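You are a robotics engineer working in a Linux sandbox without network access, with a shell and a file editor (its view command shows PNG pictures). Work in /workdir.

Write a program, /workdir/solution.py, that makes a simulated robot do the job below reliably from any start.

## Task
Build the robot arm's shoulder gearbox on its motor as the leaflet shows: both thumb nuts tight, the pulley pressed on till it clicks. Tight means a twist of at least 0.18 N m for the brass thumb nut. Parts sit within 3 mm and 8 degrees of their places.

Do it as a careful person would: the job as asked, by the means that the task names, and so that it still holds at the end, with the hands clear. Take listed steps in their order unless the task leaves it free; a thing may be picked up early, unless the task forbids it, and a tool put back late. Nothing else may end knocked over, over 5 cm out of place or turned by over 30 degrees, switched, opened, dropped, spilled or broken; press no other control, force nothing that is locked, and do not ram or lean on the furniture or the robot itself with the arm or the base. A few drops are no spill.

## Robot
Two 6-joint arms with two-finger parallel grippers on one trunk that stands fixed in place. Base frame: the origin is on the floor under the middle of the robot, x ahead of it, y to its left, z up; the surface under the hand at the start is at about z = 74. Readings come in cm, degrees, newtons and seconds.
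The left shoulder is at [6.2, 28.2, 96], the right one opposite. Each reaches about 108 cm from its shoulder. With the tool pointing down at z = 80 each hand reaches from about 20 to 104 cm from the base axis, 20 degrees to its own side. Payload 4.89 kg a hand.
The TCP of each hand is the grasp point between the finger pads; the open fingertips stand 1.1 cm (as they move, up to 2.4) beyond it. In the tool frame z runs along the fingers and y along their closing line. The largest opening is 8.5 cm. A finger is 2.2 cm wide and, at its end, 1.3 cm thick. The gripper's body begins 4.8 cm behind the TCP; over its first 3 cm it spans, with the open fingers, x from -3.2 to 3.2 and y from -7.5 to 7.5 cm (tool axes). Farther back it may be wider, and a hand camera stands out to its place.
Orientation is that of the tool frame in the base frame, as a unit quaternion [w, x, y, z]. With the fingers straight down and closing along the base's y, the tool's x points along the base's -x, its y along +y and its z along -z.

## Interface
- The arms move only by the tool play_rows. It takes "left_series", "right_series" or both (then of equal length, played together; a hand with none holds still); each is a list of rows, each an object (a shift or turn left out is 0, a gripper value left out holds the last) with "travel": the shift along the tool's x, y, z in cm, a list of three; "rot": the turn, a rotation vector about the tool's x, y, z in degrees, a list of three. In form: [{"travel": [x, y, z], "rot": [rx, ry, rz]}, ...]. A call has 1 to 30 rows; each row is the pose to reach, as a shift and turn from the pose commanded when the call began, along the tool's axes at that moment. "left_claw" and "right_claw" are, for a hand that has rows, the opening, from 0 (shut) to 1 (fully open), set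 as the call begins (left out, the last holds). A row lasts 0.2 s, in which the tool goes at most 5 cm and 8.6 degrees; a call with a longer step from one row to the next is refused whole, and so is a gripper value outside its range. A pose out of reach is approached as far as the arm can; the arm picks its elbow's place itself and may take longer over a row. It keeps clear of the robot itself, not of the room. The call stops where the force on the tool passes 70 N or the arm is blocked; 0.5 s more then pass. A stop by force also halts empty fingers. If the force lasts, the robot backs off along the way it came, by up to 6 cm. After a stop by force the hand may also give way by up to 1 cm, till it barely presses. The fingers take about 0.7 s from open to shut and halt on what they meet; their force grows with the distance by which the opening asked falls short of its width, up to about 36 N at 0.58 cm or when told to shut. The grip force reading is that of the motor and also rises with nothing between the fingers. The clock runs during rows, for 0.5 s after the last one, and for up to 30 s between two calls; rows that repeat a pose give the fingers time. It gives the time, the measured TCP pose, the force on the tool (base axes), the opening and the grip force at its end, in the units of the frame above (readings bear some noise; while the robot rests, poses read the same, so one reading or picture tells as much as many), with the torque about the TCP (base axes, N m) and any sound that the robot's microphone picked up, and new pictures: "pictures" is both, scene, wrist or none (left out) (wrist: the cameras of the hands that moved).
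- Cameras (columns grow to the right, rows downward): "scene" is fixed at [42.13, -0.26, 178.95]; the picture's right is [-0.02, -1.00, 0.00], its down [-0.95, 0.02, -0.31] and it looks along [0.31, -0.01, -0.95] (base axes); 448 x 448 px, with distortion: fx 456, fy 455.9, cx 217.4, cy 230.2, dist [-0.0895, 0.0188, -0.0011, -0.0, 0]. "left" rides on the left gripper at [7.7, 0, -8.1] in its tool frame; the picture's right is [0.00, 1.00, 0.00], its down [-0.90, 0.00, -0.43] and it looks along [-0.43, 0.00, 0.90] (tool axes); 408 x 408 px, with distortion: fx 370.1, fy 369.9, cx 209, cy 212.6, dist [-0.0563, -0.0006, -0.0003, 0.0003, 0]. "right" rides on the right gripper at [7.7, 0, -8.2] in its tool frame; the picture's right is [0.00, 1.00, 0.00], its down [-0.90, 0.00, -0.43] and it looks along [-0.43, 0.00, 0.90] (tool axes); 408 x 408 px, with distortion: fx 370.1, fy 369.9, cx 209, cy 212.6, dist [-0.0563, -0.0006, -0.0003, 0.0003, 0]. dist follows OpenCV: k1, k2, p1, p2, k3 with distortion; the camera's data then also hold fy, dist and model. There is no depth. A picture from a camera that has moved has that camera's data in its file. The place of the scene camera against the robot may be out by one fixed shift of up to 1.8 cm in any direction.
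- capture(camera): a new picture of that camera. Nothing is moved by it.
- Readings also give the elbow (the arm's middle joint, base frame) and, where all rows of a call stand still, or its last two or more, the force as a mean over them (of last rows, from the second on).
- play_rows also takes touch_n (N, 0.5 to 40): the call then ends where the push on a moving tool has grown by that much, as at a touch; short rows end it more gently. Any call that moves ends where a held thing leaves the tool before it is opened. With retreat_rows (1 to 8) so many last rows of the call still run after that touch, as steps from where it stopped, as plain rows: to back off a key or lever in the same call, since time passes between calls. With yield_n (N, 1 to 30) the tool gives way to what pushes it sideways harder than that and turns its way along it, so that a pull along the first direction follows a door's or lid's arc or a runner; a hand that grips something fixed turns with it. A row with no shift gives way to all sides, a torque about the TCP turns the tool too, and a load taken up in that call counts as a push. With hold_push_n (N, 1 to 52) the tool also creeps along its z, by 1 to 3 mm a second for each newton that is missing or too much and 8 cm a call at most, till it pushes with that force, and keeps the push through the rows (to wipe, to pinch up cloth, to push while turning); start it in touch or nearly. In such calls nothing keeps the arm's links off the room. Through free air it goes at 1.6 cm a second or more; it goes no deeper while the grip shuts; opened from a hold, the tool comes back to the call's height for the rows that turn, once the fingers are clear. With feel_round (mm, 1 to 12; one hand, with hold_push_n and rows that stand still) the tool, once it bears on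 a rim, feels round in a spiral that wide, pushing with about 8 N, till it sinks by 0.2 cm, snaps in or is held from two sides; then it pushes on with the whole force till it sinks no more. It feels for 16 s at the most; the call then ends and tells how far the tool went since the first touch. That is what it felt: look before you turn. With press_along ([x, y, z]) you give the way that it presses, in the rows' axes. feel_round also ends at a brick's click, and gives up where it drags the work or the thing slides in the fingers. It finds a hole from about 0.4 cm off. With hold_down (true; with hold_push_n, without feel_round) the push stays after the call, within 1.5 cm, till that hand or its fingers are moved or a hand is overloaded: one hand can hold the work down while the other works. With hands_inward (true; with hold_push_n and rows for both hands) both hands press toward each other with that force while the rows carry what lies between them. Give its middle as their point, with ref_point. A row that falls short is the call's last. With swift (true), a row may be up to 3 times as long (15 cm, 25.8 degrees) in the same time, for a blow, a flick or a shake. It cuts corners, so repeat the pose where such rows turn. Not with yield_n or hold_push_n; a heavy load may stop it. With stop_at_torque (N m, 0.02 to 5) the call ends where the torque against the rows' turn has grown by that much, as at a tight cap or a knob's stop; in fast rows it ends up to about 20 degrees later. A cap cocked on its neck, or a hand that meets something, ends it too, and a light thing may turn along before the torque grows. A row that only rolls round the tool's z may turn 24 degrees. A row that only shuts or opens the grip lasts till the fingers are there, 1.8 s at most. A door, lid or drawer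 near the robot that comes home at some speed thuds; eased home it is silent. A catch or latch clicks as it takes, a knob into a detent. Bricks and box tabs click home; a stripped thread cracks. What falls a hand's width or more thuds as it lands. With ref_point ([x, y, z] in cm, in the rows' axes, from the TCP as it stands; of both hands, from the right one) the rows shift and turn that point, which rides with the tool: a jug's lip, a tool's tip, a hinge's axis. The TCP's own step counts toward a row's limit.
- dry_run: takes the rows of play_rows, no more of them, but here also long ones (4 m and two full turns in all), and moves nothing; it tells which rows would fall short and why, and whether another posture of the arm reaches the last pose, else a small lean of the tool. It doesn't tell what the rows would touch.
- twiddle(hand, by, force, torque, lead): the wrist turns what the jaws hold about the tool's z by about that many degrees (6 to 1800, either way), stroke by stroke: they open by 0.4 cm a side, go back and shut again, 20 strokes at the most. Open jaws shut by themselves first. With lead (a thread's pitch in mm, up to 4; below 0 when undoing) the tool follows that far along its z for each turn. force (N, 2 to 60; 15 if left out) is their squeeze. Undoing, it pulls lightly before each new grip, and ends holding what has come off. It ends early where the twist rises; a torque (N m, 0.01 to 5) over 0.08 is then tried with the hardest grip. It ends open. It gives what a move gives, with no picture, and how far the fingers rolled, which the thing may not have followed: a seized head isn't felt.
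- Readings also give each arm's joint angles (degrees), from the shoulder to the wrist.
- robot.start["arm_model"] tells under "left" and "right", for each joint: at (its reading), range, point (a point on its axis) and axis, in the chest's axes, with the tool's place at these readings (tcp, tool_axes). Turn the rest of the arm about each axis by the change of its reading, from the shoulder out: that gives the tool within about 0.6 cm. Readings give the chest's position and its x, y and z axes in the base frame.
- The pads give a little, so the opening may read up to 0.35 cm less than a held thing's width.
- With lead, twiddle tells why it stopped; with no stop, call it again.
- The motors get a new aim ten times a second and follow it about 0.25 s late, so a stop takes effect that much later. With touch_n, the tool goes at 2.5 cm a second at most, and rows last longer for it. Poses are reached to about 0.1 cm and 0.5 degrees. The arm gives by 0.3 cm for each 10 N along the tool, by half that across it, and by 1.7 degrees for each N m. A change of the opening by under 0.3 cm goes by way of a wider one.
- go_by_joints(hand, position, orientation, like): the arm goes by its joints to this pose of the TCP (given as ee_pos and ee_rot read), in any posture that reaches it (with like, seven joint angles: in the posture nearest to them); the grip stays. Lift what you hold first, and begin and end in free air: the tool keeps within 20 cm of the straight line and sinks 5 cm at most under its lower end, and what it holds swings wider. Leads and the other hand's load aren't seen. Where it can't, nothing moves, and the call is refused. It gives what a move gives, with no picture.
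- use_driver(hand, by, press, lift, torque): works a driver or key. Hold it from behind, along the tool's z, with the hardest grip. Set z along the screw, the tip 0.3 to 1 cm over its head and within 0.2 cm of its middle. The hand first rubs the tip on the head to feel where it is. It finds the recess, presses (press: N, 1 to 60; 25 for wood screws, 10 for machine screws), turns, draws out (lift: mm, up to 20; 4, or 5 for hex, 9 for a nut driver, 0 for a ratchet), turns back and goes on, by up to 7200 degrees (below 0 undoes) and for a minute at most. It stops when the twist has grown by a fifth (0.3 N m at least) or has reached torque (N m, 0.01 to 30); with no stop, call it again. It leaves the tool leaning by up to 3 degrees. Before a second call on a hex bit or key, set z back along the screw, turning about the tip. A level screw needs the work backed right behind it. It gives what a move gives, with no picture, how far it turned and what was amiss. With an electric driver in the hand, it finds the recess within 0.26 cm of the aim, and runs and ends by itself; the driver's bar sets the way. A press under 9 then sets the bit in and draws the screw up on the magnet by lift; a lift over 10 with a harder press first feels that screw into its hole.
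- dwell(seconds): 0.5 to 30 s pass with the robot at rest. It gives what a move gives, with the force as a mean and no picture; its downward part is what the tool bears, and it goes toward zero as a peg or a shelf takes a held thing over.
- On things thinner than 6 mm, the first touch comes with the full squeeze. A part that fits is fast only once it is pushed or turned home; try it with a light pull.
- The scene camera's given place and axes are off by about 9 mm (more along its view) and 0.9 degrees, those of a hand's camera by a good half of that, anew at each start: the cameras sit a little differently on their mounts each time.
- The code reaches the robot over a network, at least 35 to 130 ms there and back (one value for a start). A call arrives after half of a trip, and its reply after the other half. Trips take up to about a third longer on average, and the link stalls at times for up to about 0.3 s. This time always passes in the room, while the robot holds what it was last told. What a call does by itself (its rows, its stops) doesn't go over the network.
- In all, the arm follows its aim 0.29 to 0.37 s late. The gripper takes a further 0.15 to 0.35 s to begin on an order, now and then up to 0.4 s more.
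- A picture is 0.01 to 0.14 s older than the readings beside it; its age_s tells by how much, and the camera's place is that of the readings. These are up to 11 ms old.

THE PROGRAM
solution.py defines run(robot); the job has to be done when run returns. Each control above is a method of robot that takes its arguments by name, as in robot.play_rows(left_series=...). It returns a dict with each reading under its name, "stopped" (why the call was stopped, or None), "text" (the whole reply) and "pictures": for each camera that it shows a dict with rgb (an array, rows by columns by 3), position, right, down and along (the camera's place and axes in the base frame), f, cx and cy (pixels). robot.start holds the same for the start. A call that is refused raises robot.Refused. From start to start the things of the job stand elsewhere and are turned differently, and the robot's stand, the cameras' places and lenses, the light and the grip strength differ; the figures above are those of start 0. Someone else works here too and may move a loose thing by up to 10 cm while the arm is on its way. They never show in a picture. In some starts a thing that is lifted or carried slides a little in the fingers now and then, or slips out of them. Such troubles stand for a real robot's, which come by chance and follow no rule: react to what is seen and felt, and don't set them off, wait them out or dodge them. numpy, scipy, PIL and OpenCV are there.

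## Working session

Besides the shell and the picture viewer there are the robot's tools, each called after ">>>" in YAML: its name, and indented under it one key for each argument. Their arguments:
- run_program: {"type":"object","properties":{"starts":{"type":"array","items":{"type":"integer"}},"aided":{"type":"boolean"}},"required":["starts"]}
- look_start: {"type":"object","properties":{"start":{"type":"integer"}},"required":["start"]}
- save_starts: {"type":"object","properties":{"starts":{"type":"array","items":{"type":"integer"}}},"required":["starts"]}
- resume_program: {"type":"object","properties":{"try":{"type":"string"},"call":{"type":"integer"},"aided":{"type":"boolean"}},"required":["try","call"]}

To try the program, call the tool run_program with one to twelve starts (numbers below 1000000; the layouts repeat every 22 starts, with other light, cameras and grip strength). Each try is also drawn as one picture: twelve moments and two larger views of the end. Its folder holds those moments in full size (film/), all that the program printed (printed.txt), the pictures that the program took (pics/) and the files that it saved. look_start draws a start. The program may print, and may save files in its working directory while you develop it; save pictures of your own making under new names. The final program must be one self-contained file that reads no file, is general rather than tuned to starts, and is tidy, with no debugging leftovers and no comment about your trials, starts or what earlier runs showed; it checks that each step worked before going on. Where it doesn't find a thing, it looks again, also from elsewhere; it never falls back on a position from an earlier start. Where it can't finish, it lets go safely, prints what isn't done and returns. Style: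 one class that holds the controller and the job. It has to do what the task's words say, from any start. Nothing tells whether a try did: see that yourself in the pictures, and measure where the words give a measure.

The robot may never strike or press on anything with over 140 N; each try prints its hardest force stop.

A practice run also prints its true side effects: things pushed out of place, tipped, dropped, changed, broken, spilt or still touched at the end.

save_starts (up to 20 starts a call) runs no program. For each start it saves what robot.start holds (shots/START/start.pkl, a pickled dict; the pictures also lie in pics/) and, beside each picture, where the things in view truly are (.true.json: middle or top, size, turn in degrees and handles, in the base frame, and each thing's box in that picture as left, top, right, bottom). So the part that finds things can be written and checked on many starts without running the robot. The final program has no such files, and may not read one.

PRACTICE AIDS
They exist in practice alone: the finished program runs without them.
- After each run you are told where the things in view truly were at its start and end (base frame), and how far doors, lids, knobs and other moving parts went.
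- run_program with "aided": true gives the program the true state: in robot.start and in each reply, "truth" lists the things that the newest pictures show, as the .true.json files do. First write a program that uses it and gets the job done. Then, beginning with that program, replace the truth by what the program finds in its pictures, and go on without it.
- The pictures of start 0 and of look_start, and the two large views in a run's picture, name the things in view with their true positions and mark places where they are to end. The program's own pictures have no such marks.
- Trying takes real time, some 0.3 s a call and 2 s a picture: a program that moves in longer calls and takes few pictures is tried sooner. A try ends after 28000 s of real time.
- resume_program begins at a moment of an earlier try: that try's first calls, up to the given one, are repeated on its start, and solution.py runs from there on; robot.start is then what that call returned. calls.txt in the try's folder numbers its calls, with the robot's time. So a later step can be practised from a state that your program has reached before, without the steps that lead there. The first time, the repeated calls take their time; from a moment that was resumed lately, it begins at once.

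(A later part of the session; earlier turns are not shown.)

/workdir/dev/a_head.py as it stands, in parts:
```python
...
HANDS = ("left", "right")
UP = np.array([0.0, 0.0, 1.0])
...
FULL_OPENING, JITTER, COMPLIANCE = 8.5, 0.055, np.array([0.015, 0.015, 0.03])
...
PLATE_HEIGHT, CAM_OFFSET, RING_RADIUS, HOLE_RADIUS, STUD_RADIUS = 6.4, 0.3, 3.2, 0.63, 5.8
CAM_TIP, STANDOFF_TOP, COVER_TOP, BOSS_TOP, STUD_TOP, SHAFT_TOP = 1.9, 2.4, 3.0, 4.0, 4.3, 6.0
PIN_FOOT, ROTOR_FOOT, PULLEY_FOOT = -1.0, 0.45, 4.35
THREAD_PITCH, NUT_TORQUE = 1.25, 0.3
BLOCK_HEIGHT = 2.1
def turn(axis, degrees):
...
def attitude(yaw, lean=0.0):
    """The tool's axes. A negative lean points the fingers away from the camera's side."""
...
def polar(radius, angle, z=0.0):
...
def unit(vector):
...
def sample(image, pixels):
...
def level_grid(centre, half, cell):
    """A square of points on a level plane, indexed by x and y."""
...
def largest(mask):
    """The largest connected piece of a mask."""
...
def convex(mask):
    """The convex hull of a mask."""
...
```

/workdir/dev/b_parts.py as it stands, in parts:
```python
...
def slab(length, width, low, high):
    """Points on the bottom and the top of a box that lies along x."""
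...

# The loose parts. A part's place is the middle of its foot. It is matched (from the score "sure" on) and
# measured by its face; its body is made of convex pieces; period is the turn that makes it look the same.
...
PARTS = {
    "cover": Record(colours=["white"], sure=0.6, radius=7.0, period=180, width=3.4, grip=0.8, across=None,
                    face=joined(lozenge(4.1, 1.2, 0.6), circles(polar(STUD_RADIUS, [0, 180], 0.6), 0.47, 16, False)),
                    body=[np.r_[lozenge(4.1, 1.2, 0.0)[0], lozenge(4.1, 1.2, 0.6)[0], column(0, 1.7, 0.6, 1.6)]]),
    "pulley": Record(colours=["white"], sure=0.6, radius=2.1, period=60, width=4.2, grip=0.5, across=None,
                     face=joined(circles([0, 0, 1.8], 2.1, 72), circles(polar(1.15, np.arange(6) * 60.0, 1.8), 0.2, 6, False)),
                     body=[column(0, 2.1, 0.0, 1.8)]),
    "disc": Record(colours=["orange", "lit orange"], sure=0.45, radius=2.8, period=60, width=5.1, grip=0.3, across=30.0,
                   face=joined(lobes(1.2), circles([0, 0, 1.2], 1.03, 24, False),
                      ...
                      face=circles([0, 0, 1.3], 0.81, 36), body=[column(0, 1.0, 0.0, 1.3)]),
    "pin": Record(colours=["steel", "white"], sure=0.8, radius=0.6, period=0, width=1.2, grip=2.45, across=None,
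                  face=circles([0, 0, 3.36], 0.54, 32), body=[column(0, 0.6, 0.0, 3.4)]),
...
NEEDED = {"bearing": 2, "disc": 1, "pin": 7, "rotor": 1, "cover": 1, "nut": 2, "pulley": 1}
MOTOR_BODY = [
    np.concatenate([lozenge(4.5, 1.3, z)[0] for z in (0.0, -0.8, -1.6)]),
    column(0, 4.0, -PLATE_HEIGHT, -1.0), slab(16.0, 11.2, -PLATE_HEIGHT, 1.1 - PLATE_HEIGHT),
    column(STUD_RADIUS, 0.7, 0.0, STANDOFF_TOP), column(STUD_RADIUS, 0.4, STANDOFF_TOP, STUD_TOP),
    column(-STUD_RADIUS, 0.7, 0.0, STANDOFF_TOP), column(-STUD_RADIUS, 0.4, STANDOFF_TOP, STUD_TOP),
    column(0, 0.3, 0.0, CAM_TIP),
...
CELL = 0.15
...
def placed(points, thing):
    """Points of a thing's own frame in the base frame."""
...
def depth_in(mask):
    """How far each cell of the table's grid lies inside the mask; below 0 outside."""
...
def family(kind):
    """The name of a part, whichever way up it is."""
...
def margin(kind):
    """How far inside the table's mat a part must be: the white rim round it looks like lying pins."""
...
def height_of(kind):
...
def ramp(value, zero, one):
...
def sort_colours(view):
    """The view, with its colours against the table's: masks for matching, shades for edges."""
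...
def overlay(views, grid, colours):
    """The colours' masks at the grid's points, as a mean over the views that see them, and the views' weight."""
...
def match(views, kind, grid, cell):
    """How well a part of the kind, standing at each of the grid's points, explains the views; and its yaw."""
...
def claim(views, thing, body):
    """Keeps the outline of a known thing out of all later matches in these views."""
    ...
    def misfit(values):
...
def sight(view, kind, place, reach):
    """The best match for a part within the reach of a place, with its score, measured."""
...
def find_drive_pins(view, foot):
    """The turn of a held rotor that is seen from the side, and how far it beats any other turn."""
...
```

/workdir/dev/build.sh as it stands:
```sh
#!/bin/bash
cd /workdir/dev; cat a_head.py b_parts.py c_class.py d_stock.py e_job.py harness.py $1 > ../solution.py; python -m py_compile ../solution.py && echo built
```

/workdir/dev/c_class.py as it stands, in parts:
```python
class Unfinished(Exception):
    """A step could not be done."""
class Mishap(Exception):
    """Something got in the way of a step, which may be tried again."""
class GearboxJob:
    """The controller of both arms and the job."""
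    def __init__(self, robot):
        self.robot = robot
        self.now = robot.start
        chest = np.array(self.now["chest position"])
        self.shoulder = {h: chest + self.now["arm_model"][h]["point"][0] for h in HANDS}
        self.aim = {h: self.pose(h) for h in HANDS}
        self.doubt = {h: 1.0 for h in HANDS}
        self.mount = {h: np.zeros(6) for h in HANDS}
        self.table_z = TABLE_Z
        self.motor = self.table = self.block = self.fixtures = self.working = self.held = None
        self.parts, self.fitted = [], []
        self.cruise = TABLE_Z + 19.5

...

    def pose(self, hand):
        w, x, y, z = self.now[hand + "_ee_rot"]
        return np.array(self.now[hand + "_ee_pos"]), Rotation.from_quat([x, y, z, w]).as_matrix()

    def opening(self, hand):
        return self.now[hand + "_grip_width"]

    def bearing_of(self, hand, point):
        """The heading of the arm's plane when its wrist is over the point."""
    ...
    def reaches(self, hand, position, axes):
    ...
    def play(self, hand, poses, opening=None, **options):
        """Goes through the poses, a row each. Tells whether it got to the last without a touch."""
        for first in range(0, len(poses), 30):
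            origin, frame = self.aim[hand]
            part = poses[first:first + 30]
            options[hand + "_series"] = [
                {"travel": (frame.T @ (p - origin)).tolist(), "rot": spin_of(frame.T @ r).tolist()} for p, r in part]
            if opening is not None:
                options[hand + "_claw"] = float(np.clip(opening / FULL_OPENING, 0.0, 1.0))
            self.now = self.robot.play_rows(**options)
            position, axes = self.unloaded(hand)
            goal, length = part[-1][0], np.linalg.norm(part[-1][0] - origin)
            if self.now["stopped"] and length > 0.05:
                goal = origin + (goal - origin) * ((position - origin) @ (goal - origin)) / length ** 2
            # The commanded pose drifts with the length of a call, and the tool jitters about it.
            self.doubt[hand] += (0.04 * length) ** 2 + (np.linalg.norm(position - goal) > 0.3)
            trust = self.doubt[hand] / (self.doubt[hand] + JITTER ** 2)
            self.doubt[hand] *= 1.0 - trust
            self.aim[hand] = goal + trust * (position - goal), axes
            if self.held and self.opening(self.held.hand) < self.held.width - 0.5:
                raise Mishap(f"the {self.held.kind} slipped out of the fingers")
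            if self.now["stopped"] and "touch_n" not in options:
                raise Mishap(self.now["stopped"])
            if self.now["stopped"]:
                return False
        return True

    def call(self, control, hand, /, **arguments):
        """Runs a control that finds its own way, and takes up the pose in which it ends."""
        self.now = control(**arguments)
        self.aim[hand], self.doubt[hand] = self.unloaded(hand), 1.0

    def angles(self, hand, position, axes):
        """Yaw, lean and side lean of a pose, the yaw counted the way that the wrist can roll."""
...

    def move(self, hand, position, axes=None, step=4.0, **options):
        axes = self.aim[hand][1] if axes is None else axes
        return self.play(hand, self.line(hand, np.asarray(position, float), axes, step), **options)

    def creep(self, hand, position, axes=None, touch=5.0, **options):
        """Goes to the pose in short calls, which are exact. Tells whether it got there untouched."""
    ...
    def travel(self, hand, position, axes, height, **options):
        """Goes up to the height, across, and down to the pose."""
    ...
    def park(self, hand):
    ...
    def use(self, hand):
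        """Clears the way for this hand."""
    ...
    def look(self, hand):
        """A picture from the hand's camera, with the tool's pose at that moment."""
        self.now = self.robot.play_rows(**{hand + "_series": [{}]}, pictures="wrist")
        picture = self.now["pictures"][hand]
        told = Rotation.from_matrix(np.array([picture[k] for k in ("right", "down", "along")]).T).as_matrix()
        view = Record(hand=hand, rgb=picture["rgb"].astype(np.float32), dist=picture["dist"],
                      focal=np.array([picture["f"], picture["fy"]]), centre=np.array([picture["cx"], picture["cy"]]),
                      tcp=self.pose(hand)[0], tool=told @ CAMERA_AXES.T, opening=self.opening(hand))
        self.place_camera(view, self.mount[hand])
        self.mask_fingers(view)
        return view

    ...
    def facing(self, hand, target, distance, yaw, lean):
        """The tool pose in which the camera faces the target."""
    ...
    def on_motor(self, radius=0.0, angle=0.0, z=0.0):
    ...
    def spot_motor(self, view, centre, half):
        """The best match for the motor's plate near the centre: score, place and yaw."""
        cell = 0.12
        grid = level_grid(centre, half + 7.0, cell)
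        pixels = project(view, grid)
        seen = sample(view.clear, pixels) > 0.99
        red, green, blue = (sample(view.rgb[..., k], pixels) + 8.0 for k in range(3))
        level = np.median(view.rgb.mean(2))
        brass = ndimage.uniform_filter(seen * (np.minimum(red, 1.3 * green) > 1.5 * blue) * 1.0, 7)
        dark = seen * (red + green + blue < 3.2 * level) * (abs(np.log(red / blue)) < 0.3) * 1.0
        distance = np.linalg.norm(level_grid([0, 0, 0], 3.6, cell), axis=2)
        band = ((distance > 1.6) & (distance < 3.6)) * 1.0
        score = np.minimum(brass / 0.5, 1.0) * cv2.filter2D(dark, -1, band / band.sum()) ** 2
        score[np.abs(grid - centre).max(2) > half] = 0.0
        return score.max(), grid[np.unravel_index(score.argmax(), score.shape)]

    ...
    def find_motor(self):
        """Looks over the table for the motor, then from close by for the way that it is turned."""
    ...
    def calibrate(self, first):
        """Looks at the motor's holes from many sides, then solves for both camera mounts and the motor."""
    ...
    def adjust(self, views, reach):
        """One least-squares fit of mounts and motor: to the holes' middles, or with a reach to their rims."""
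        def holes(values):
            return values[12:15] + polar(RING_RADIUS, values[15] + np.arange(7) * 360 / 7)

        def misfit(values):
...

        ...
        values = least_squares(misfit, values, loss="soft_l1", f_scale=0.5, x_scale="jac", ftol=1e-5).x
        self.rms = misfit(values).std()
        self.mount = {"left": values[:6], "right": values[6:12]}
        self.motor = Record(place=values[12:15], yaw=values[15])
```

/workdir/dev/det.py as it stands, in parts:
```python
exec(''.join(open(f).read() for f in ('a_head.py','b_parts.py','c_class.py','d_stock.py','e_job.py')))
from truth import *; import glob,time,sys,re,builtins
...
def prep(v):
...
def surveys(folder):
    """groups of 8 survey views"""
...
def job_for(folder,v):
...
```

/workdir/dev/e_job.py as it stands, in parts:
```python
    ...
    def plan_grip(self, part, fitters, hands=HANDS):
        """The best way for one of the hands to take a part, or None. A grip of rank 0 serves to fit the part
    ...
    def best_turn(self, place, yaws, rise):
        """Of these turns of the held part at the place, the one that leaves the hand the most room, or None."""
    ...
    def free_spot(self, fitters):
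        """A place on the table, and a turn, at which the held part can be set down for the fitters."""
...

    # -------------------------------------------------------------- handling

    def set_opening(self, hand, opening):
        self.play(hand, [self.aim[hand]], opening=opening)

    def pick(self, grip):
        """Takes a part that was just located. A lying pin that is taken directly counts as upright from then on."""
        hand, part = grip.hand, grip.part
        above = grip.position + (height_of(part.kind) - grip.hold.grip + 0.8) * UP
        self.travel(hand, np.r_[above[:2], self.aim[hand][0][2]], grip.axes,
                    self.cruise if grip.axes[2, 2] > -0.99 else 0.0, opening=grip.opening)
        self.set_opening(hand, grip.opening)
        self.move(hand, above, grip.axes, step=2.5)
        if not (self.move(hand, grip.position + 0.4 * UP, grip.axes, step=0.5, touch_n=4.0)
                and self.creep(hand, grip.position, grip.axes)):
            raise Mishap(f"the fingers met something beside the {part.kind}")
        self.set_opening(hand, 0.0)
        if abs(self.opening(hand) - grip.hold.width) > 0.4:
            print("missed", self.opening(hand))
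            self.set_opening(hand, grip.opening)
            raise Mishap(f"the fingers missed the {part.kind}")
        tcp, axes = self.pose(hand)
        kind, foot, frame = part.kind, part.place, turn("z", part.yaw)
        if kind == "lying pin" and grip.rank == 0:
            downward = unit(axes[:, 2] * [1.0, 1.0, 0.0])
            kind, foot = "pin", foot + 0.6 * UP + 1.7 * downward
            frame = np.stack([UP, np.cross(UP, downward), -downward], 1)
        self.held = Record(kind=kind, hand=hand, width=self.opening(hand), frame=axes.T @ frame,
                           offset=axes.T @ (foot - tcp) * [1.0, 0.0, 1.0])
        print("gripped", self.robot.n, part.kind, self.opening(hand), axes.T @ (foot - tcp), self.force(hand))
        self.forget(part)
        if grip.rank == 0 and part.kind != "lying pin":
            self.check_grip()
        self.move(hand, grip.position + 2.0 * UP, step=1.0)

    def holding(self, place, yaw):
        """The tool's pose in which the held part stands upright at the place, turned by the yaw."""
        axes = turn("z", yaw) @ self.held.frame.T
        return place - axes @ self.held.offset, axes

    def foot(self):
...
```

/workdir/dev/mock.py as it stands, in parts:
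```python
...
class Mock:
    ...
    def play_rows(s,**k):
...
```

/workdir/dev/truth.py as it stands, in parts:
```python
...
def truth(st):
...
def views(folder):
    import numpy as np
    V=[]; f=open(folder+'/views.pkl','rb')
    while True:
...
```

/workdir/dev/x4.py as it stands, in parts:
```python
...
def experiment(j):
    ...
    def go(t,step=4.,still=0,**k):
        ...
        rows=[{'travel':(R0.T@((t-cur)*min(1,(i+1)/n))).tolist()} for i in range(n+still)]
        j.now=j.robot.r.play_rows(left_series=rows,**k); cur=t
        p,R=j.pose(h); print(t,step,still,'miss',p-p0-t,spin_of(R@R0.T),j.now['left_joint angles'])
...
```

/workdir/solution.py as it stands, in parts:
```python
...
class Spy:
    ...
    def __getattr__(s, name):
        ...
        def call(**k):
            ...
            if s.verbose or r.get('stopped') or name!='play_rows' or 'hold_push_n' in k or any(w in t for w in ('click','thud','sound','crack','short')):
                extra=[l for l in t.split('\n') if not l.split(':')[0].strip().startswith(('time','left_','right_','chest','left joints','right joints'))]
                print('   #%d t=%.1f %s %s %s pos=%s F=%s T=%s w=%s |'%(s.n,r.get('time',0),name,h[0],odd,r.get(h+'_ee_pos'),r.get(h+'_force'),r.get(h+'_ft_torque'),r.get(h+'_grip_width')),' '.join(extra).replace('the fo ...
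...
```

```bash
cd /workdir/dev && grep -h "drive pins" ../runs/02*/out.txt; grep -h -E "^(spot|plate|shine|motor)" ../runs/020*/out.txt | cut -c1-150; python - <<'E'
import re
s=open('a_head.py').read()
s=s.replace("PIN_FOOT, ROTOR_FOOT, PULLEY_FOOT = -1.0, 0.45, 4.35\nTHREAD_PITCH, NUT_TORQUE = 1.25, 0.3",
"PIN_FOOT, ROTOR_FOOT, BEARING_FOOT, PULLEY_FOOT = -1.0, 0.45, 3.35, 4.78\nTHREAD_LENGTH, THREAD_PITCH, NUT_TORQUE = 0.75, 0.125, 0.3")
open('a_head.py','w').write(s)

s=open('b_parts.py').read()
s=s.replace('''It is matched (from the score "sure" on) and''','''It is matched (from the score "least" on) and''')
s=s.replace('"cover": Record(colours=["white"], sure=0.6','"cover": Record(colours=["white"], least=0.6')
s=s.replace('"pulley": Record(colours=["white"], sure=0.6','"pulley": Record(colours=["white"], least=0.55')
s=s.replace('"lit orange"], sure=0.45','"lit orange"], least=0.5').replace('sure=0.8','least=0.75').replace('sure=0.','least=0.')
open('b_parts.py','w').write(s)

s=open('c_class.py').read()
s=s.replace('''        self.parts, self.fitted = [], []
''','''        self.parts, self.fitted, self.phantoms = [], [], []
        self.clicked = self.slid = False
''')
s=s.replace('''    def pose(self, hand):''','''    def order(self, control, /, **arguments):
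        """Runs one of the robot's controls and takes up its readings."""
        try:
            self.now = control(**arguments)
        except self.robot.Refused as refusal:
            raise Mishap(f"a call was refused: {refusal}") from refusal
        self.clicked |= any(sound in self.now["text"] for sound in ("snap", "click"))

    def pose(self, hand):''')
s=s.replace("self.now = self.robot.play_rows(**options)","self.order(self.robot.play_rows, **options)")
s=s.replace("        self.now = control(**arguments)\n        self.aim[hand], self.doubt","        self.order(control, **arguments)\n        self.aim[hand], self.doubt")
s=s.replace('self.now = self.robot.play_rows(**{hand + "_series": [{}]}, pictures="wrist")','self.order(self.robot.play_rows, **{hand + "_series": [{}]}, pictures="wrist")')
s=s.replace('''    def move(self, hand, position, axes=None, step=4.0, **options):
        axes = self.aim[hand][1] if axes is None else axes
''','''    def move(self, hand, position, axes=None, step=None, **options):
        axes = self.aim[hand][1] if axes is None else axes
        step = step or (2.0 if self.held and self.held.hand == hand else 4.0)
''')
s=re.sub(r' +print\(.*\n','',s)
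s=s.replace("        self.rms = misfit(values).std()\n","")
s=s.replace('''score, place and yaw."""
        cell = 0.12''','''score and place."""
        cell = 0.12''')
open('c_class.py','w').write(s)
E
cat > d_stock.py <<'E'


    # ----------------------------------------------------------- loose parts

    def missing(self):
        """The kinds of which too few are known."""
        kinds = [family(part.kind) for part in self.parts + self.fitted]
        return {kind for kind, count in NEEDED.items() if kinds.count(kind) < count}

    def take_stock(self):
        """Lists the loose parts. While some are missing, it looks closely at doubtful ones, and from elsewhere."""
        for shift in (0.0, 5.0, -5.0):
            earlier = self.parts
            for part in self.survey(shift) + earlier:
                if family(part.kind) in self.missing() and self.is_new(part):
                    hand = min(HANDS, key=lambda h: np.linalg.norm(part.place - self.shoulder[h]))
                    self.parts.append(part)
                    self.locate(part, hand, self.bearing_of(hand, part.place))
            if not self.missing():
                return

    def survey(self, shift):
        """Looks over the whole table. Lists the parts that it is sure of, and gives all it saw, the best first."""
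        views = []
        for hand in sorted(HANDS, key=lambda h: h != self.working):
            self.use(hand)
            side = 1.0 if hand == "left" else -1.0
            for ahead, aside, lean in ((-8.0, 11.0, -10.0), (-8.0, 35.0, -10.0), (13.0, 35.0, 8.0), (13.0, 11.0, 8.0)):
                target = np.r_[self.motor.place[:2] * [1.0, 0.6] + [ahead + shift, side * aside + shift], self.table_z]
                pose = self.facing(hand, target, 36.0, 4.0 * shift, lean - shift)
                self.travel(hand, *pose, self.cruise, opening=FULL_OPENING)
                views.append(sort_colours(self.look(hand)))
        found = [part for part in self.map_table(views) if self.inside(part.place) > margin(part.kind)]
        self.parts = [part for part in found if self.is_sure(part)]
        return sorted(found, key=lambda part: PARTS[part.kind].least - part.score)

    def map_table(self, views):
        """Finds the table's extent and the fixed things on it. Gives what look like loose parts."""
        grid = level_grid(np.r_[self.motor.place[:2] * [1.0, 0.6], self.table_z], 60.0, CELL)[220:-160]
        layers = [overlay([view], grid, ["table"]) for view in views]
        seen = np.max([weight for _, weight in layers], 0) > 0.1
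        bare = np.max([masks[0] * (weight > 0.1) for masks, weight in layers], 0) > 0.5
        top = convex(largest(ndimage.binary_opening(bare, iterations=2)))
        self.table = Record(grid=grid, inside=depth_in(top))

        wood = overlay(views, grid + BLOCK_HEIGHT * UP, ["wood"])[0][0] > 0.5
        wood = largest(ndimage.binary_opening(wood & (self.table.inside > 3.0), iterations=3))
        self.block = Record(place=self.motor.place, yaw=0.0, body=[])
        if wood.sum() * CELL ** 2 > 30.0:
            centre, size, yaw = cv2.minAreaRect(grid[wood][:, :2].astype(np.float32))
            tabs = [slab(2.2, 2.3, 0.0, 0.55) + [end * (max(size) / 2 + 1.1), 0.0, 0.0] for end in (1, -1)]
            self.block = Record(place=np.r_[centre, self.table_z], yaw=yaw + 90.0 * (size[0] < size[1]),
                                body=tabs + [slab(max(size), min(size), 0.0, BLOCK_HEIGHT)])
        found = self.find_parts(views, grid)
        self.parts = [part for part in found if family(part.kind) != "pin" or self.is_sure(part)]

        # Whatever else hides much of the table may be tall: the taller, the farther in from its rim.
        known = np.zeros(bare.shape, np.uint8)
        for thing, body in self.things():
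            for piece in body:
                cells = (placed(piece, thing) - grid[0, 0])[:, 1::-1] / CELL
                cv2.fillConvexPoly(known, cv2.convexHull(cells.round().astype(np.int32)), 1)
        taken = top & ~bare
        height = np.minimum(1.5 + 2.2 * depth_in(taken | ~top), 30.0)
        unknown = ndimage.binary_opening(taken & ~ndimage.binary_dilation(known, iterations=8), iterations=3)
        labels, count = ndimage.label(unknown)
        areas = ndimage.sum(seen, labels, np.arange(1, count + 1)) * CELL ** 2
        tall = np.isin(labels, np.flatnonzero(areas > 12.0) + 1)
        marks = tall & ~ndimage.binary_erosion(tall)
        marks[::5, ::5] = tall[::5, ::5]
        self.fixtures = np.concatenate([grid[marks] + share * height[marks, None] * UP for share in (0.3, 0.65, 1.0)])
        self.table.inside = depth_in(top & ~tall)
        return found

    def inside(self, points):
        """How far points lie inside the open part of the table."""
        cells = np.atleast_2d(points - self.table.grid[0, 0])[..., 1::-1] / CELL
        return sample(self.table.inside, cells)

    def things(self):
        """All known things, with their bodies."""
        return [(self.motor, MOTOR_BODY), (self.block, self.block.body)] + [
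            (part, PARTS[part.kind].body) for part in self.parts + self.fitted]

    def find_parts(self, views, grid):
        """What look like loose parts on the grid in these views, the larger kinds first."""
        table = overlay(views, grid, ["table"])[0][0]
        claim(views, self.motor, MOTOR_BODY)
        claim(views, self.block, self.block.body[:2])
        for part in self.fitted:
            claim(views, part, PARTS[part.kind].body)
        found, inside = [], self.inside(grid)
        for kind, spec in PARTS.items():
            score, yaw = match(views, kind, grid, CELL)
            size = 2 * int((spec.radius + 1.5) / CELL) + 1
            score *= ramp(cv2.blur(table, (size, size)), 0.1, 0.3) * (inside > margin(kind))
            while score.max() > spec.least:
                cell = np.unravel_index(score.argmax(), score.shape)
                found.append(Record(kind=kind, place=grid[cell].copy(), yaw=yaw[cell], score=score[cell]))
                if kind != "pin" or self.is_sure(found[-1]):
                    claim(views, found[-1], spec.body)
                score[np.linalg.norm(grid - grid[cell], axis=2) < 1.8 * spec.radius] = 0.0
        return found

    def is_sure(self, part):
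        """Whether a match is good enough to count without a closer look."""
        return (part.kind != "lying pin" and part.score > PARTS[part.kind].least + 0.15
                and self.inside(part.place) > 2.0
                and all(np.linalg.norm(part.place - place) > 1.5 for place in self.phantoms))

    def is_new(self, part):
        return all(np.linalg.norm(part.place - known.place) > PARTS[known.kind].radius + 0.4 for known in self.parts)

    def forget(self, part):
        self.parts = [other for other in self.parts if other is not part]

    def locate(self, part, hand, yaw):
        """Looks at a part from close by and corrects its place, or forgets it. Tells whether it is there."""
        self.use(hand)
        heading = self.bearing_of(hand, part.place)
        for back in np.arange(0.0, 20.0):
            position = np.r_[part.place[:2], self.table_z + 15.5] - polar(back, heading)
            axes = attitude(heading if back else yaw, -back)
            if self.reaches(hand, position, axes):
                break
        self.travel(hand, position, axes, self.cruise, opening=FULL_OPENING)
        view = sort_colours(self.look(hand))
        claim([view], self.block, self.block.body[:2])
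        seen = sight(view, part.kind, part.place, 1.5)
        there = seen.score > PARTS[part.kind].least
        if there:
            part.place, part.yaw = seen.place, seen.yaw
        else:
            self.forget(part)
            self.phantoms.append(part.place)
        for other in self.find_parts([view], level_grid(part.place, 13.0, CELL)):
            if self.is_sure(other) and self.is_new(other):
                self.parts.append(other)
        return there
E
python - <<'E'
s=open('/workdir/dev/e_job.py').read()
head=s[:s.index("    # -------------------------------------------------------------- handling")]
tail='''    # -------------------------------------------------------------- handling

    def set_opening(self, hand, opening):
        self.play(hand, [self.aim[hand]], opening=opening)

    def pick(self, grip):
        """Takes a part that was just located. A lying pin that is taken directly counts as upright from then on."""
        hand, part = grip.hand, grip.part
        above = grip.position + (height_of(part.kind) - grip.hold.grip + 0.8) * UP
        self.travel(hand, np.r_[above[:2], self.aim[hand][0][2]], grip.axes,
                    self.cruise if grip.axes[2, 2] > -0.99 else 0.0, opening=grip.opening)
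        self.set_opening(hand, grip.opening)
        self.move(hand, above, grip.axes, step=2.5)
        if not (self.move(hand, grip.position + 0.4 * UP, grip.axes, step=0.5, touch_n=4.0)
                and self.creep(hand, grip.position, grip.axes)):
            raise Mishap(f"the fingers met something beside the {part.kind}")
        self.set_opening(hand, 0.0)
        if abs(self.opening(hand) - grip.hold.width) > 0.4:
            self.set_opening(hand, grip.opening)
            raise Mishap(f"the fingers missed the {part.kind}")
        tcp, axes = self.pose(hand)
        kind, foot, frame = part.kind, part.place, turn("z", part.yaw)
        if kind == "lying pin" and grip.rank == 0:
            downward = unit(axes[:, 2] * [1.0, 1.0, 0.0])
            kind, foot = "pin", foot + 0.6 * UP + 1.7 * downward
            frame = np.stack([UP, np.cross(UP, downward), -downward], 1)
        self.held = Record(kind=kind, hand=hand, width=self.opening(hand), frame=axes.T @ frame,
                           offset=axes.T @ (foot - tcp) * [1.0, 0.0, 1.0])
        self.forget(part)
        if grip.rank == 0 and part.kind != "lying pin":
            self.held.as_taken = self.sight_held()
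        self.move(hand, grip.position + 2.0 * UP, step=1.0)

    def holding(self, place, yaw):
        """The tool's pose in which the held part stands upright at the place, turned by the yaw."""
        axes = turn("z", yaw) @ self.held.frame.T
        return place - axes @ self.held.offset, axes

    def foot(self):
        """Where the held part's foot is."""
        position, axes = self.pose(self.held.hand)
        return position + axes @ self.held.offset

    def sight_held(self):
        """What the camera sees of the held part, with its shift along the tool's axes from where it should be."""
        view = sort_colours(self.look(self.held.hand))
        seen = sight(view, self.held.kind, self.foot(), 0.7)
        seen.shift = (seen.place - self.foot()) @ view.tool
        return seen

    def check_grip(self):
        """Looks whether the held part has slid in the fingers. Once in a step, that calls for a new grip;
        after that, the part is felt into its seat."""
        before, seen = self.held.as_taken, self.sight_held()
        plain = seen.score > 0.75 * before.score and seen.share > 0.25
        if plain and np.linalg.norm(seen.shift - before.shift) > 0.25 and not self.slid:
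            self.slid = True
            raise Mishap(f"the {self.held.kind} slid in the fingers")

    def release(self):
        """Lets the held part go and draws the fingers up past it."""
        held, self.held = self.held, None
        self.set_opening(held.hand, held.width + 0.7)
        rise = height_of(held.kind) - PARTS[held.kind].grip + 1.2
        self.move(held.hand, self.aim[held.hand][0] + rise * UP, step=0.8)

    def put_aside(self, fitters):
        """Sets the held part down on a free spot."""
        held = self.held
        spot, yaw = self.free_spot(fitters)
        self.travel(held.hand, *self.holding(spot + 4.5 * UP, yaw), self.cruise)
        if self.move(held.hand, *self.holding(spot + 0.9 * UP, yaw), step=0.5, touch_n=4.0):
            self.creep(held.hand, *self.holding(spot - 0.8 * UP, yaw), touch=3.0)
        if self.foot()[2] > spot[2] + 1.2:
            raise Mishap(f"something is in the way of the {held.kind}")
        self.parts.append(Record(kind=held.kind, place=np.r_[self.foot()[:2], self.table_z], yaw=yaw))
        self.release()

    def fetch(self, kind, fitters):
        """Takes a part of the kind upright with one of the fitters; it first brings it to them where it must."""
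        for _ in range(8):
            parts = [part for part in self.parts if family(part.kind) == kind]
            grips = [self.plan_grip(part, fitters) for part in parts]
            if not any(grips):
                self.phantoms += [part.place for part in parts]
                raise Mishap(f"no {kind} is to be had")
            grip = min(filter(None, grips), key=lambda grip: (grip.part.kind != kind, grip.rank, grip.cost))
            hand, part = grip.hand, grip.part
            if not self.locate(part, hand, grip.yaw if grip.axes[2, 2] < -0.99 else self.bearing_of(hand, part.place)):
                if kind in self.missing():
                    self.take_stock()
                continue
            grip = self.plan_grip(part, fitters, [hand])
            if grip:
                self.pick(grip)
                if grip.rank == 0 and part.kind == kind:
                    return
                self.put_aside(fitters)
        raise Mishap(f"no {kind} could be taken")

    def carry(self, place, yaw, above, period=10.0):
        """Brings the held part over its seat. Gives the turn that it then has."""
        hand = self.held.hand
        yaw = self.best_turn(place, yaw + np.arange(0.0, 360.0, period), 0.0)
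        if yaw is None:
            raise Mishap(f"the hand has no room at the seat of the {self.held.kind}")
        self.travel(hand, *self.holding(place + (above + 1.5) * UP, yaw), self.cruise)
        self.check_grip()
        self.creep(hand, *self.holding(place + above * UP, yaw))
        return yaw

    def push(self, hand, force, rows=3, **options):
        """Pushes straight down with this force."""
        self.call(self.robot.play_rows, hand, **{hand + "_series": [{}] * rows}, hold_push_n=force,
                  press_along=(-self.aim[hand][1][2]).tolist(), **options)

    def lower(self, place, yaw, slack=0.2, force=12.0):
        """Lowers the held part till its foot is within the slack of the place; on a rim it feels for the way in."""
        hand = self.held.hand
        for width in (2.0, 3.0, 4.0):
            self.creep(hand, *self.holding(place - 0.4 * UP, yaw), touch=min(force, 8.0))
            if self.foot()[2] - place[2] > slack:
                self.push(hand, force, feel_round=width)
            if self.foot()[2] - place[2] <= slack:
                return
            self.move(hand, *self.holding(np.r_[place[:2], self.foot()[2] + 0.4], yaw), step=0.3)
        raise Mishap(f"the {self.held.kind} did not go into its seat")

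    def inspect(self, kind, seat):
        """Looks at a seat from above, from up to three sides. Gives the part as seen in it, or None."""
        hand = self.working
        position, heading = np.r_[seat[:2], self.motor.place[2] + SHAFT_TOP + 6.0], self.bearing_of(hand, seat)
        for yaw in (self.angles(hand, *self.aim[hand])[0], heading + 50.0, heading - 50.0):
            self.travel(hand, position, attitude(yaw), position[2], opening=FULL_OPENING)
            seen = sight(sort_colours(self.look(hand)), kind, seat, 0.8)
            if seen.score > 0.7 * PARTS[kind].least and np.linalg.norm(seen.place - seat) < 0.25:
                return seen
        return None

    def withdraw(self):
        """After a mishap: draws the working hand straight up, and parks the other."""
        hand = self.working
        if self.held and self.opening(hand) < self.held.width - 0.5:
            self.held = None
        position = self.aim[hand][0]
        self.move(hand, position + 2.0 * UP, step=0.5)
        self.move(hand, np.r_[position[:2], max(position[2] + 2.0, self.cruise)])
        self.use(hand)

    def recover(self, kind, seat, fitters):
        """Makes ready for another try: sets down what the hand still holds, or else looks over the table again.
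        Gives the part if it has dropped into its seat and needs no fastening."""
        self.withdraw()
        if self.held:
            self.put_aside(fitters)
            return None
        seen = kind not in ("nut", "pulley") and self.inspect(kind, seat)
        if not seen:
            self.take_stock()
        return seen

    # ------------------------------------------------------------------- job

    def fit(self, kind, seat, insert):
        """One step of the leaflet: fetches a part, lets insert put it into its seat, and checks it there."""
        fitters, trouble = self.fitters(kind, self.last_hold(kind, seat)), None
        self.slid = False
        for _ in range(6):
            try:
                seen = trouble and self.recover(kind, seat, fitters)
                if not seen:
                    self.fetch(kind, fitters)
                    insert(seat)
                    self.release()
                    seen = self.inspect(kind, seat)
                if not seen:
                    raise Mishap(f"the {kind} is not seen in its seat")
                self.fitted.append(Record(kind=kind, place=seat, yaw=seen.yaw))
                return
            except Mishap as mishap:
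                print(f"Trouble: {mishap}.")
                trouble = mishap
        raise Unfinished(str(trouble))

    def last_hold(self, kind, seat):
        """The lowest place of a part at which the fingers still have room: the cover's boss stops them short."""
        return seat + 0.6 * UP * (kind == "bearing" and seat[2] > self.motor.place[2] + COVER_TOP)

    def insert_cam_bearing(self, seat):
        """The bearing goes over the motor's shaft first, and then aside onto the cam."""
        between = (seat + self.motor.place) / 2
        yaw = self.carry(between, 0.0, CAM_TIP + 0.3)
        self.creep(self.held.hand, *self.holding(between + (CAM_TIP - 0.4) * UP, yaw))
        self.lower(seat, yaw)

    def insert_disc(self, seat):
        self.lower(seat, self.carry(seat, self.motor.yaw + 30.0, CAM_TIP + 0.3, 60.0))

    def insert_pin(self, seat):
        self.lower(seat, self.carry(seat, 0.0, 2.5))

    def insert_rotor(self, seat):
        """The rotor's drive pins go into the holes of the disc."""
        self.show_rotor()
        disc = next(part for part in self.fitted if part.kind == "disc")
        self.lower(seat, self.carry(seat, disc.yaw, 2.3, 60.0))

    def show_rotor(self):
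        """Holds the rotor up to the other hand's camera, to learn how its drive pins are turned."""
        hand = self.held.hand
        other, side = ("right", 1.0) if hand == "left" else ("left", -1.0)
        place = np.array([self.shoulder[hand][0] + 64.0, 10.0 * side, self.table_z + 23.0])
        relative = self.angles(hand, *self.holding(place, 0.0))[0]
        self.travel(hand, *self.holding(place, -relative), self.cruise)
        position, axes = self.facing(other, place + 0.5 * UP, 19.0, 55.0 * side, -85.0)
        self.move(other, position - 8.0 * axes[:, 2] + 3.0 * UP, axes, opening=FULL_OPENING)
        self.move(other, position, axes)
        best = 0.0
        for extra in (0.0, 10.0, -10.0):
            self.move(hand, *self.holding(place, extra - relative))
            yaw, lead = find_drive_pins(self.look(other), self.foot())
            if lead > best:
                best, frame = lead, self.pose(hand)[1].T @ turn("z", yaw)
            if best > 1.08:
                break
        self.held.frame = frame
        self.move(other, position - 8.0 * axes[:, 2] + 3.0 * UP, axes)
        self.park(other)

    def insert_cover(self, seat):
        self.lower(seat, self.carry(seat, self.motor.yaw, SHAFT_TOP - STANDOFF_TOP + 0.4, 180.0))

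    def insert_nut(self, seat):
        """Sets the nut on its thread and turns it down till it is tight on the cover."""
        hand, left = self.held.hand, THREAD_LENGTH
        self.lower(seat + left * UP, self.carry(seat, 0.0, STUD_TOP - COVER_TOP + 0.4), 0.25, 6.0)
        for _ in range(6):
            self.call(self.robot.twiddle, hand, hand=hand, by=1440, lead=10 * THREAD_PITCH, torque=NUT_TORQUE)
            left -= self.now["fingers rolled"] / 360 * THREAD_PITCH
            if "torque asked for" in self.now["text"] and left < 0.25:
                return
            upright = attitude(self.angles(hand, *self.aim[hand])[0])
            self.creep(hand, seat + (max(left, 0.0) + self.held.offset[2]) * UP, upright)
        raise Unfinished("the nut could not be tightened")

    def insert_top_bearing(self, seat):
        """The bearing goes down the rotor's shaft till the fingers meet the cover's boss, which is all but home."""
        yaw = self.carry(self.last_hold("bearing", seat), 0.0, SHAFT_TOP - BEARING_FOOT - 0.2)
        self.lower(self.on_motor(z=BOSS_TOP - PARTS["bearing"].grip), yaw)

    def insert_pulley(self, seat):
        """Presses the pulley onto the rotor's shaft till it clicks."""
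        yaw = self.carry(seat, self.motor.yaw, SHAFT_TOP - PULLEY_FOOT + 0.4, 60.0)
        self.clicked = False
        self.lower(seat, yaw, 0.9, 8.0)
        for force in (12.0, 18.0, 24.0):
            self.push(self.held.hand, force, 6)
            if self.clicked:
                return
        raise Mishap("the pulley did not click")

    def build(self):
        """The steps of the leaflet, in their order."""
        self.calibrate(self.find_motor())
        self.take_stock()
        cam = self.on_motor(CAM_OFFSET)
        self.fit("bearing", cam, self.insert_cam_bearing)
        self.fit("disc", cam, self.insert_disc)
        disc = self.fitted[-1]
        for hole in (0, 3, 4, 1, 2, 5, 6):
            self.fit("pin", self.on_motor(RING_RADIUS, hole * 360 / 7, PIN_FOOT), self.insert_pin)
        disc.yaw = (self.inspect("disc", cam) or disc).yaw
        self.fit("rotor", self.on_motor(z=ROTOR_FOOT), self.insert_rotor)
        self.fit("cover", self.on_motor(z=STANDOFF_TOP), self.insert_cover)
        for angle in (0.0, 180.0):
            self.fit("nut", self.on_motor(STUD_RADIUS, angle, COVER_TOP), self.insert_nut)
        self.fit("bearing", self.on_motor(z=BEARING_FOOT), self.insert_top_bearing)
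        self.fit("pulley", self.on_motor(z=PULLEY_FOOT), self.insert_pulley)

    def give_up(self, trouble):
        """Tells what isn't done, and sets down what the hand still holds."""
        done = [part.kind for part in self.fitted]
        left = [f"{count - done.count(kind)} x {kind}" for kind, count in NEEDED.items() if done.count(kind) < count]
        print(f"The gearbox is not finished, because {trouble}. Not fitted: {', '.join(left)}.")
        self.withdraw()
        if self.held:
            self.put_aside(Record(hands=HANDS, lean=0.0))

    def run(self):
        """Does the job, or as much of it as it can, and takes the hands clear."""
        try:
            try:
                self.build()
                print("The gearbox is built: both nuts are tight and the pulley has clicked.")
            except (Unfinished, Mishap) as trouble:
                self.give_up(trouble)
            for hand in HANDS:
                self.park(hand)
        except (Unfinished, Mishap) as trouble:
            print(f"The hands could not be taken clear, because {trouble}.")


def run(robot):
    GearboxJob(robot).run()
'''
open('/workdir/dev/e_job.py','w').write(head+tail)
E
```

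```text
drive pins 368 26.25 1.236
drive pins 596 1.5 1.149
drive pins 415 45.25 1.147
drive pins 449 55.75 1.231
drive pins 467 45.25 1.159
drive pins 453 26.0 1.225
spot 1.0 [80.84  9.68 80.4 ]
plate 0.25 [81.4  10.08 80.4 ] 14.0
shine [ 50.  46.  60.  52.  57. 121.  57.] [ 14.  65. 117. 168. 220. 271. 323.]
motor namespace(place=array([81.007,  9.994, 80.39 ]), yaw=np.float64(-89.8268250812713)) 0.307
spot 1.0 [81.8  -0.28 80.4 ]
plate 0.25 [80.84  0.12 80.4 ] 12.0
shine [ 60.  56.  69.  64.  62. 130.  70.] [ 12.  63. 115. 166. 218. 269. 321.]
motor namespace(place=array([81.   ,  0.002, 80.381]), yaw=np.float64(-90.12219161332712)) 0.318
spot 1.0 [85.64 -5.68 80.4 ]
plate 0.25 [85.88 -5.2  80.4 ] 14.0
shine [ 44.  43.  61.  53.  43. 138.  60.] [ 14.  65. 117. 168. 220. 271. 323.]
motor namespace(place=array([85.997, -4.993, 80.402]), yaw=np.float64(-89.88836506005391)) 0.265
spot 1.0 [86.48  5.   80.4 ]
plate 0.25 [86.56  5.4  80.4 ] 14.0
shine [ 64.  62.  69.  68.  72. 173.  75.] [ 14.  65. 117. 168. 220. 271. 323.]
motor namespace(place=array([86.002,  4.994, 80.411]), yaw=np.float64(-90.26718201735686)) 0.311
spot 1.0 [86.24 14.72 80.4 ]
plate 0.25 [86.   14.88 80.4 ] 14.0
shine [ 64.  59.  51.  56.  71. 148.  55.] [ 14.  65. 117. 168. 220. 271. 323.]
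motor namespace(place=array([86.005, 15.005, 80.374]), yaw=np.float64(-90.24607152066368)) 0.314
spot 1.0 [80.24 10.04 80.4 ]
plate 0.25 [80.64 10.36 80.4 ] 14.0
shine [ 60.  58.  60.  61.  70. 155.  65.] [ 14.  65. 117. 168. 220. 271. 323.]
motor namespace(place=array([81.011, 10.018, 80.393]), yaw=np.float64(-90.00405810698842)) 0.282
spot 0.956 [86.12  9.56 80.4 ]
plate 0.25 [86.28  9.72 80.4 ] 14.0
shine [ 64.  59.  60.  66.  71. 102.  69.] [ 14.  65. 117. 168. 220. 271. 323.]
motor namespace(place=array([86.002, 10.02 , 80.389]), yaw=np.float64(-89.82209183028942)) 0.37
spot 0.944 [85.88 14.   80.4 ]
plate 0.25 [86.2  14.88 80.4 ] 14.0
shine [ 60.  58.  66.  60.  66. 129.  64.] [ 14.  65. 117. 168. 220. 271. 323.]
motor namespace(place=array([85.981, 15.013, 80.385]), yaw=np.float64(-90.06864097285457)) 0.332
```

```bash
cd /workdir/dev && python - <<'E'
s=open('e_job.py').read()
s=s.replace('''        if self.held and self.opening(hand) < self.held.width - 0.5:
            self.held = None
        position''','''        if self.held and abs(self.opening(hand) - self.held.width) > 0.5:
            self.held = None
        position''')
open('e_job.py','w').write(s)
s=open('c_class.py').read()
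s=s.replace("self.motor = self.table = self.block = self.fixtures = self.working = self.held = None","self.working = \"left\"\n        self.motor = self.table = self.block = self.fixtures = self.held = None")
open('c_class.py','w').write(s)
s=open('d_stock.py').read()
open('d_stock.py','w').write(s[1:] if s.startswith('\n\n') else s)
E
cat > harness.py <<'E'


import pickle, time, builtins, traceback, os, copy
class Spy:
    def __init__(s, robot, n=0):
        s.r=robot; s.start=robot.start; s.n=n; s.Refused=robot.Refused; s.verbose=False
    def __getattr__(s, name):
        f=getattr(s.r,name)
        def call(**k):
            r=f(**k); s.n+=1
            odd={a:b for a,b in k.items() if not a.endswith('_series') and a not in ('pictures','press_along')}
            h='left' if 'left_series' in k or k.get('hand')=='left' else 'right'
            t=r.get('text','')
            if s.verbose or r.get('stopped') or name!='play_rows' or 'hold_push_n' in k or any(w in t for w in ('heard','short')):
                extra=[l for l in t.split('\n') if not l.split(':')[0].strip().startswith(('time','left_','right_','chest','left joints','right joints'))]
                print('   #%d t=%.1f %s %s %s pos=%s F=%s w=%s |'%(s.n,r.get('time',0),name,h[0],odd,r.get(h+'_ee_pos'),r.get(h+'_force'),r.get(h+'_grip_width')),' '.join(extra).replace('the force on the tool changed by as much as was asked; the commanded pose now lies on the row\'s line, as far along as the tool got','TOUCH')[:500])
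            return r
        return call
def setup(robot):
    out=open('out.txt','w')
    def pr(*a):
        builtins.print(*[round(float(x),2) if isinstance(x,(float,np.floating)) else x for x in a],file=out,flush=True)
        if isinstance(a[0],str) and a[0].startswith(('The ','Trouble')): builtins.print(*a)
    globals()['print']=pr
    np.set_printoptions(precision=2,suppress=True,linewidth=200)
    j=GearboxJob(Spy(robot)); look=j.look; log=open('views.pkl','wb')
    def look2(h):
        v=look(h); c=copy.copy(v); c.n=j.robot.n; c.rgb=v.rgb.astype(np.uint8); c.clear=None
        c.state=copy.deepcopy(dict(motor=j.motor,mount=j.mount,held=j.held,foot=j.foot() if j.held else None,parts=j.parts,fitted=j.fitted,block=j.block))
        pickle.dump(c,log); log.flush(); return v
    j.look=look2
    G=globals(); s0=G['sight']; d0=G['find_drive_pins']
    def sight2(view,kind,place,reach):
        s=s0(view,kind,place,reach); print({1.5:'locate',0.7:'in hand',0.8:'inspect'}.get(reach,'sight'),j.robot.n,kind,place,s.place-place,s.yaw,s.score,s.share); return s
    def d2(*a):
        r=d0(*a); print('drive pins',j.robot.n,*r); return r
    G['sight']=sight2; G['find_drive_pins']=d2
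    def wrap_(name,before=None,after=None):
        f=getattr(j,name)
        def g(*a,**k):
            if before: before(*a,**k)
            r=f(*a,**k)
            if after: after(r,*a,**k)
            return r
        setattr(j,name,g)
    wrap_('calibrate',after=lambda r,*a: print('motor',j.motor.place,j.motor.yaw))
    wrap_('survey',after=lambda r,sh: print('survey',j.robot.n,sh,j.missing(),len(j.parts),[(p.kind,p.place[:2].round(1).tolist(),round(float(p.score),2)) for p in r if not any(p is q for q in j.parts)]))
    wrap_('take_stock',after=lambda r: print('stock',j.robot.n,j.missing(),[(p.kind,p.place[:2].round(1).tolist()) for p in j.parts]))
    wrap_('pick',before=lambda g: print('pick',j.robot.n,j.now['time'],g.part.kind,g.part.place,g.hand,g.rank,j.angles(g.hand,g.position,g.axes),g.room),after=lambda r,g: print('gripped',j.robot.n,j.held.width,j.held.offset))
    wrap_('lower',after=lambda r,p,*a: print('lowered',j.robot.n,j.held.kind,j.foot()-p,j.force(j.held.hand),j.angles(j.held.hand,*j.pose(j.held.hand))))
    wrap_('release',before=lambda: print('release',j.robot.n,j.held.kind,j.foot()))
    wrap_('fit',after=lambda r,k,*a: print('FITTED',k,len(j.fitted),j.now['time']))
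    return j
def run(robot):
    j=setup(robot)
    try: experiment(j)
    except Exception: print(traceback.format_exc())
E
cat > x9.py <<'E'
def experiment(j):
    j.run()
    print('DONE',j.now['time'],j.robot.n)
E
cat > x10.py <<'E'
def experiment(j):
    j.order(j.robot.twiddle, hand='left', by=30, lead=1.25, torque=0.3)
    builtins.print(list(j.now), j.now.get('fingers rolled'))
E
./build.sh x10.py
cat > t8.py <<'E'
exec(open('det.py').read())
from multiprocessing import Pool
def one(a):
    folder,k=a
    S=surveys(folder); V=[prep(v) for v in S[k]]; st,j=job_for(folder,V[0]); T=truth(st%22)
    found=[p for p in j.map_table(V) if j.inside(p.place)>margin(p.kind)]; out=[f'== {folder} {k}']; tp={}
    used=set()
    for p in found:
        m=[i for i,t in enumerate(T) if t['name'].split()[-1]==family(p.kind) and np.linalg.norm(np.array(t['centre'][:2])-p.place[:2])<1.6 and (t['tilt']>45)==(p.kind=='lying pin')]
        tag='' if j.is_sure(p) else '?'
        if m and m[0] not in used: used.add(m[0]); tp.setdefault(p.kind,[]).append(f'{p.score:.2f}{tag}')
        else: out.append(f'    FALSE {p.kind} {p.place[:2]} {p.score:.2f}{tag} inside {j.inside(p.place)[0]:.1f}')
    out.insert(1,'  '+str(tp).replace("'",""))
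    if k==0: out+=[f'    MISS {t["name"]} {t["centre"]} {t["tilt"]}' for i,t in enumerate(T) if i not in used and 'motor' not in t['name']]
    return '\n'.join(out)
with Pool(2) as P:
    for r in P.imap(one,[(f,0) for f in sorted(glob.glob(sys.argv[1]))]): print(r)
E
time python t8.py '../runs/020_start*'
```

```text
built
== ../runs/020_start0 0
  {cover: [0.96], pulley: [0.84], disc: [0.91], rotor: [0.82], nut: [0.85, 0.84], bearing: [0.93, 0.91], pin: [0.99, 0.99, 0.99, 0.99, 0.99, 0.98, 0.98]}
    FALSE pin [ 78.91 -47.1 ] 0.77? inside 1.8
    FALSE pin [100.21 -47.4 ] 0.77? inside 1.5
== ../runs/020_start1 0
  {cover: [0.91], pulley: [0.75], disc: [0.91], rotor: [0.87], nut: [0.91, 0.84], bearing: [0.92, 0.90], pin: [0.99, 0.99, 0.99, 0.99, 0.98, 0.97], lying pin: [0.93?]}
    FALSE pin [ 72.3 -28.8] 0.86? inside 10.2
    FALSE pin [ 72.15 -32.85] 0.77? inside 10.1
    FALSE lying pin [ 76.05 -14.1 ] 0.48? inside 13.9
== ../runs/020_start14 0
  {cover: [0.99], pulley: [0.91], disc: [0.91], rotor: [0.80], nut: [1.00, 0.98], bearing: [0.92, 0.86], pin: [1.00, 1.00, 1.00, 0.99, 0.99, 0.98]}
    MISS steel ring pin [77.9, -11.5, 75.7] 0
== ../runs/020_start15 0
  {cover: [0.91], pulley: [0.84], disc: [0.87], rotor: [0.92], nut: [0.92, 0.89], bearing: [0.92, 0.90], pin: [0.99?, 0.99, 0.99, 0.98, 0.98, 0.98, 0.98]}
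== ../runs/020_start2 0
  {cover: [0.98], pulley: [0.82], disc: [0.91], rotor: [0.75], nut: [0.86, 0.77], bearing: [0.91, 0.87], pin: [0.99?, 0.98, 0.98, 0.97, 0.93, 0.90, 0.90?]}
    FALSE pin [106.85 -42.6 ] 0.78? inside 1.3
== ../runs/020_start3 0
  {cover: [0.95], pulley: [0.87], disc: [0.91], rotor: [0.86], nut: [0.93, 0.90?], bearing: [0.89, 0.88], pin: [1.00, 0.99, 0.99, 0.99, 0.99, 0.94, 0.94?]}
    FALSE pin [ 77.86 -47.09] 0.77? inside 1.8
    FALSE lying pin [76.06 -4.04] 0.46? inside 13.9
== ../runs/020_start7 0
  {cover: [0.99], pulley: [0.72], disc: [0.91], rotor: [0.81], nut: [0.87, 0.86], bearing: [0.92, 0.84], pin: [0.99, 0.99, 0.99, 0.98, 0.98, 0.98, 0.98?]}
    FALSE lying pin [80.9  -4.04] 0.48? inside 13.8
== ../runs/020_start9 0
  {cover: [0.96], pulley: [0.89], disc: [0.89], rotor: [0.84], nut: [0.96, 0.83], bearing: [0.92, 0.89], pin: [0.99?, 0.99, 0.99, 0.98, 0.98, 0.88?], lying pin: [0.56?]}
    FALSE pin [103.08 -42.59] 0.78? inside 1.3
    FALSE pin [ 81.63 -42.29] 0.76? inside 1.6
real	0m53.276s
user	1m26.267s
sys	0m15.572s
```

>>> run_program:
  starts: [0]

```text
start 0: the program ran to its end; ended at 3 s after 1 calls; force stops 0; side effects: none; picture: runs/021_start0/film.png
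truly, at the start (base frame, cm): steel bearing middle [95.7, 7.8, 74.6], turned 27.0 degrees; steel bearing middle [71.4, 14.0, 74.6], turned -114.0 degrees; orange lobed disc middle [84.0, -4.2, 74.6], turned 109.0 degrees; steel ring pin middle [72.8, 19.0, 75.7], turned -64.0 degrees; steel ring pin middle [84.5, -14.3, 75.7], turned 155.0 degrees; steel ring pin middle [82.1, 24.3, 75.7], turned 122.0 degrees; steel ring pin middle [89.9, 9.6, 75.7], turned 145.0 degrees; steel ring pin middle [88.6, 23.8, 75.7], turned 51.0 degrees; steel ring pin middle [66.1, -14.5, 75.7], turned -22.0 degrees; steel ring pin middle [65.7, 11.6, 75.7], turned -71.0 degrees; teal output rotor middle [76.8, 45.8, 76.8], turned 6.0 degrees; white gearbox cover middle [97.1, 36.3, 74.8], turned 15.0 degrees; brass thumb nut middle [64.9, -20.8, 74.7], turned 109.0 degrees; brass thumb nut middle [68.7, 6.2, 74.7], turned -94.0 degrees; white timing pulley middle [93.4, -11.1, 74.9], turned -168.0 degrees; shoulder motor middle [81.0, 10.0, 79.3], turned -90.0 degrees
truly, at the end (base frame, cm): steel bearing middle [95.7, 7.8, 74.6], turned 27.0 degrees; steel bearing middle [71.4, 14.0, 74.6], turned -114.0 degrees; orange lobed disc middle [84.0, -4.2, 74.6], turned 109.0 degrees; steel ring pin middle [72.8, 19.0, 75.7], turned -64.0 degrees; steel ring pin middle [84.5, -14.3, 75.7], turned 155.0 degrees; steel ring pin middle [82.1, 24.3, 75.7], turned 122.0 degrees; steel ring pin middle [89.9, 9.6, 75.7], turned 145.0 degrees; steel ring pin middle [88.6, 23.8, 75.7], turned 51.0 degrees; steel ring pin middle [66.1, -14.5, 75.7], turned -22.0 degrees; steel ring pin middle [65.7, 11.6, 75.7], turned -71.0 degrees; teal output rotor middle [76.8, 45.8, 76.8], turned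 6.0 degrees; white gearbox cover middle [97.1, 36.3, 74.8], turned 15.0 degrees; brass thumb nut middle [64.9, -20.8, 74.7], turned 109.0 degrees; brass thumb nut middle [68.7, 6.2, 74.7], turned -94.0 degrees; white timing pulley middle [93.4, -11.1, 74.9], turned -168.0 degrees; shoulder motor middle [81.0, 10.0, 79.3], turned -90.0 degrees
['stopped', 'text', 'time', 'left_ee_pos', 'left_ee_rot', 'left_force', 'left_mean force', 'left_ft_torque', 'left_grip_width', 'left_grasp_force', 'left_joint angles', 'left_elbow', 'right_ee_pos', 'right_ee_rot', 'right_force', 'right_mean force', 'right_ft_torque', 'right_grip_width', 'right_grasp_force', 'right_joint angles', 'right_elbow', 'chest position', 'chest axes', 'fingers rolled', 'strokes', 'pictures'] 0.0
```

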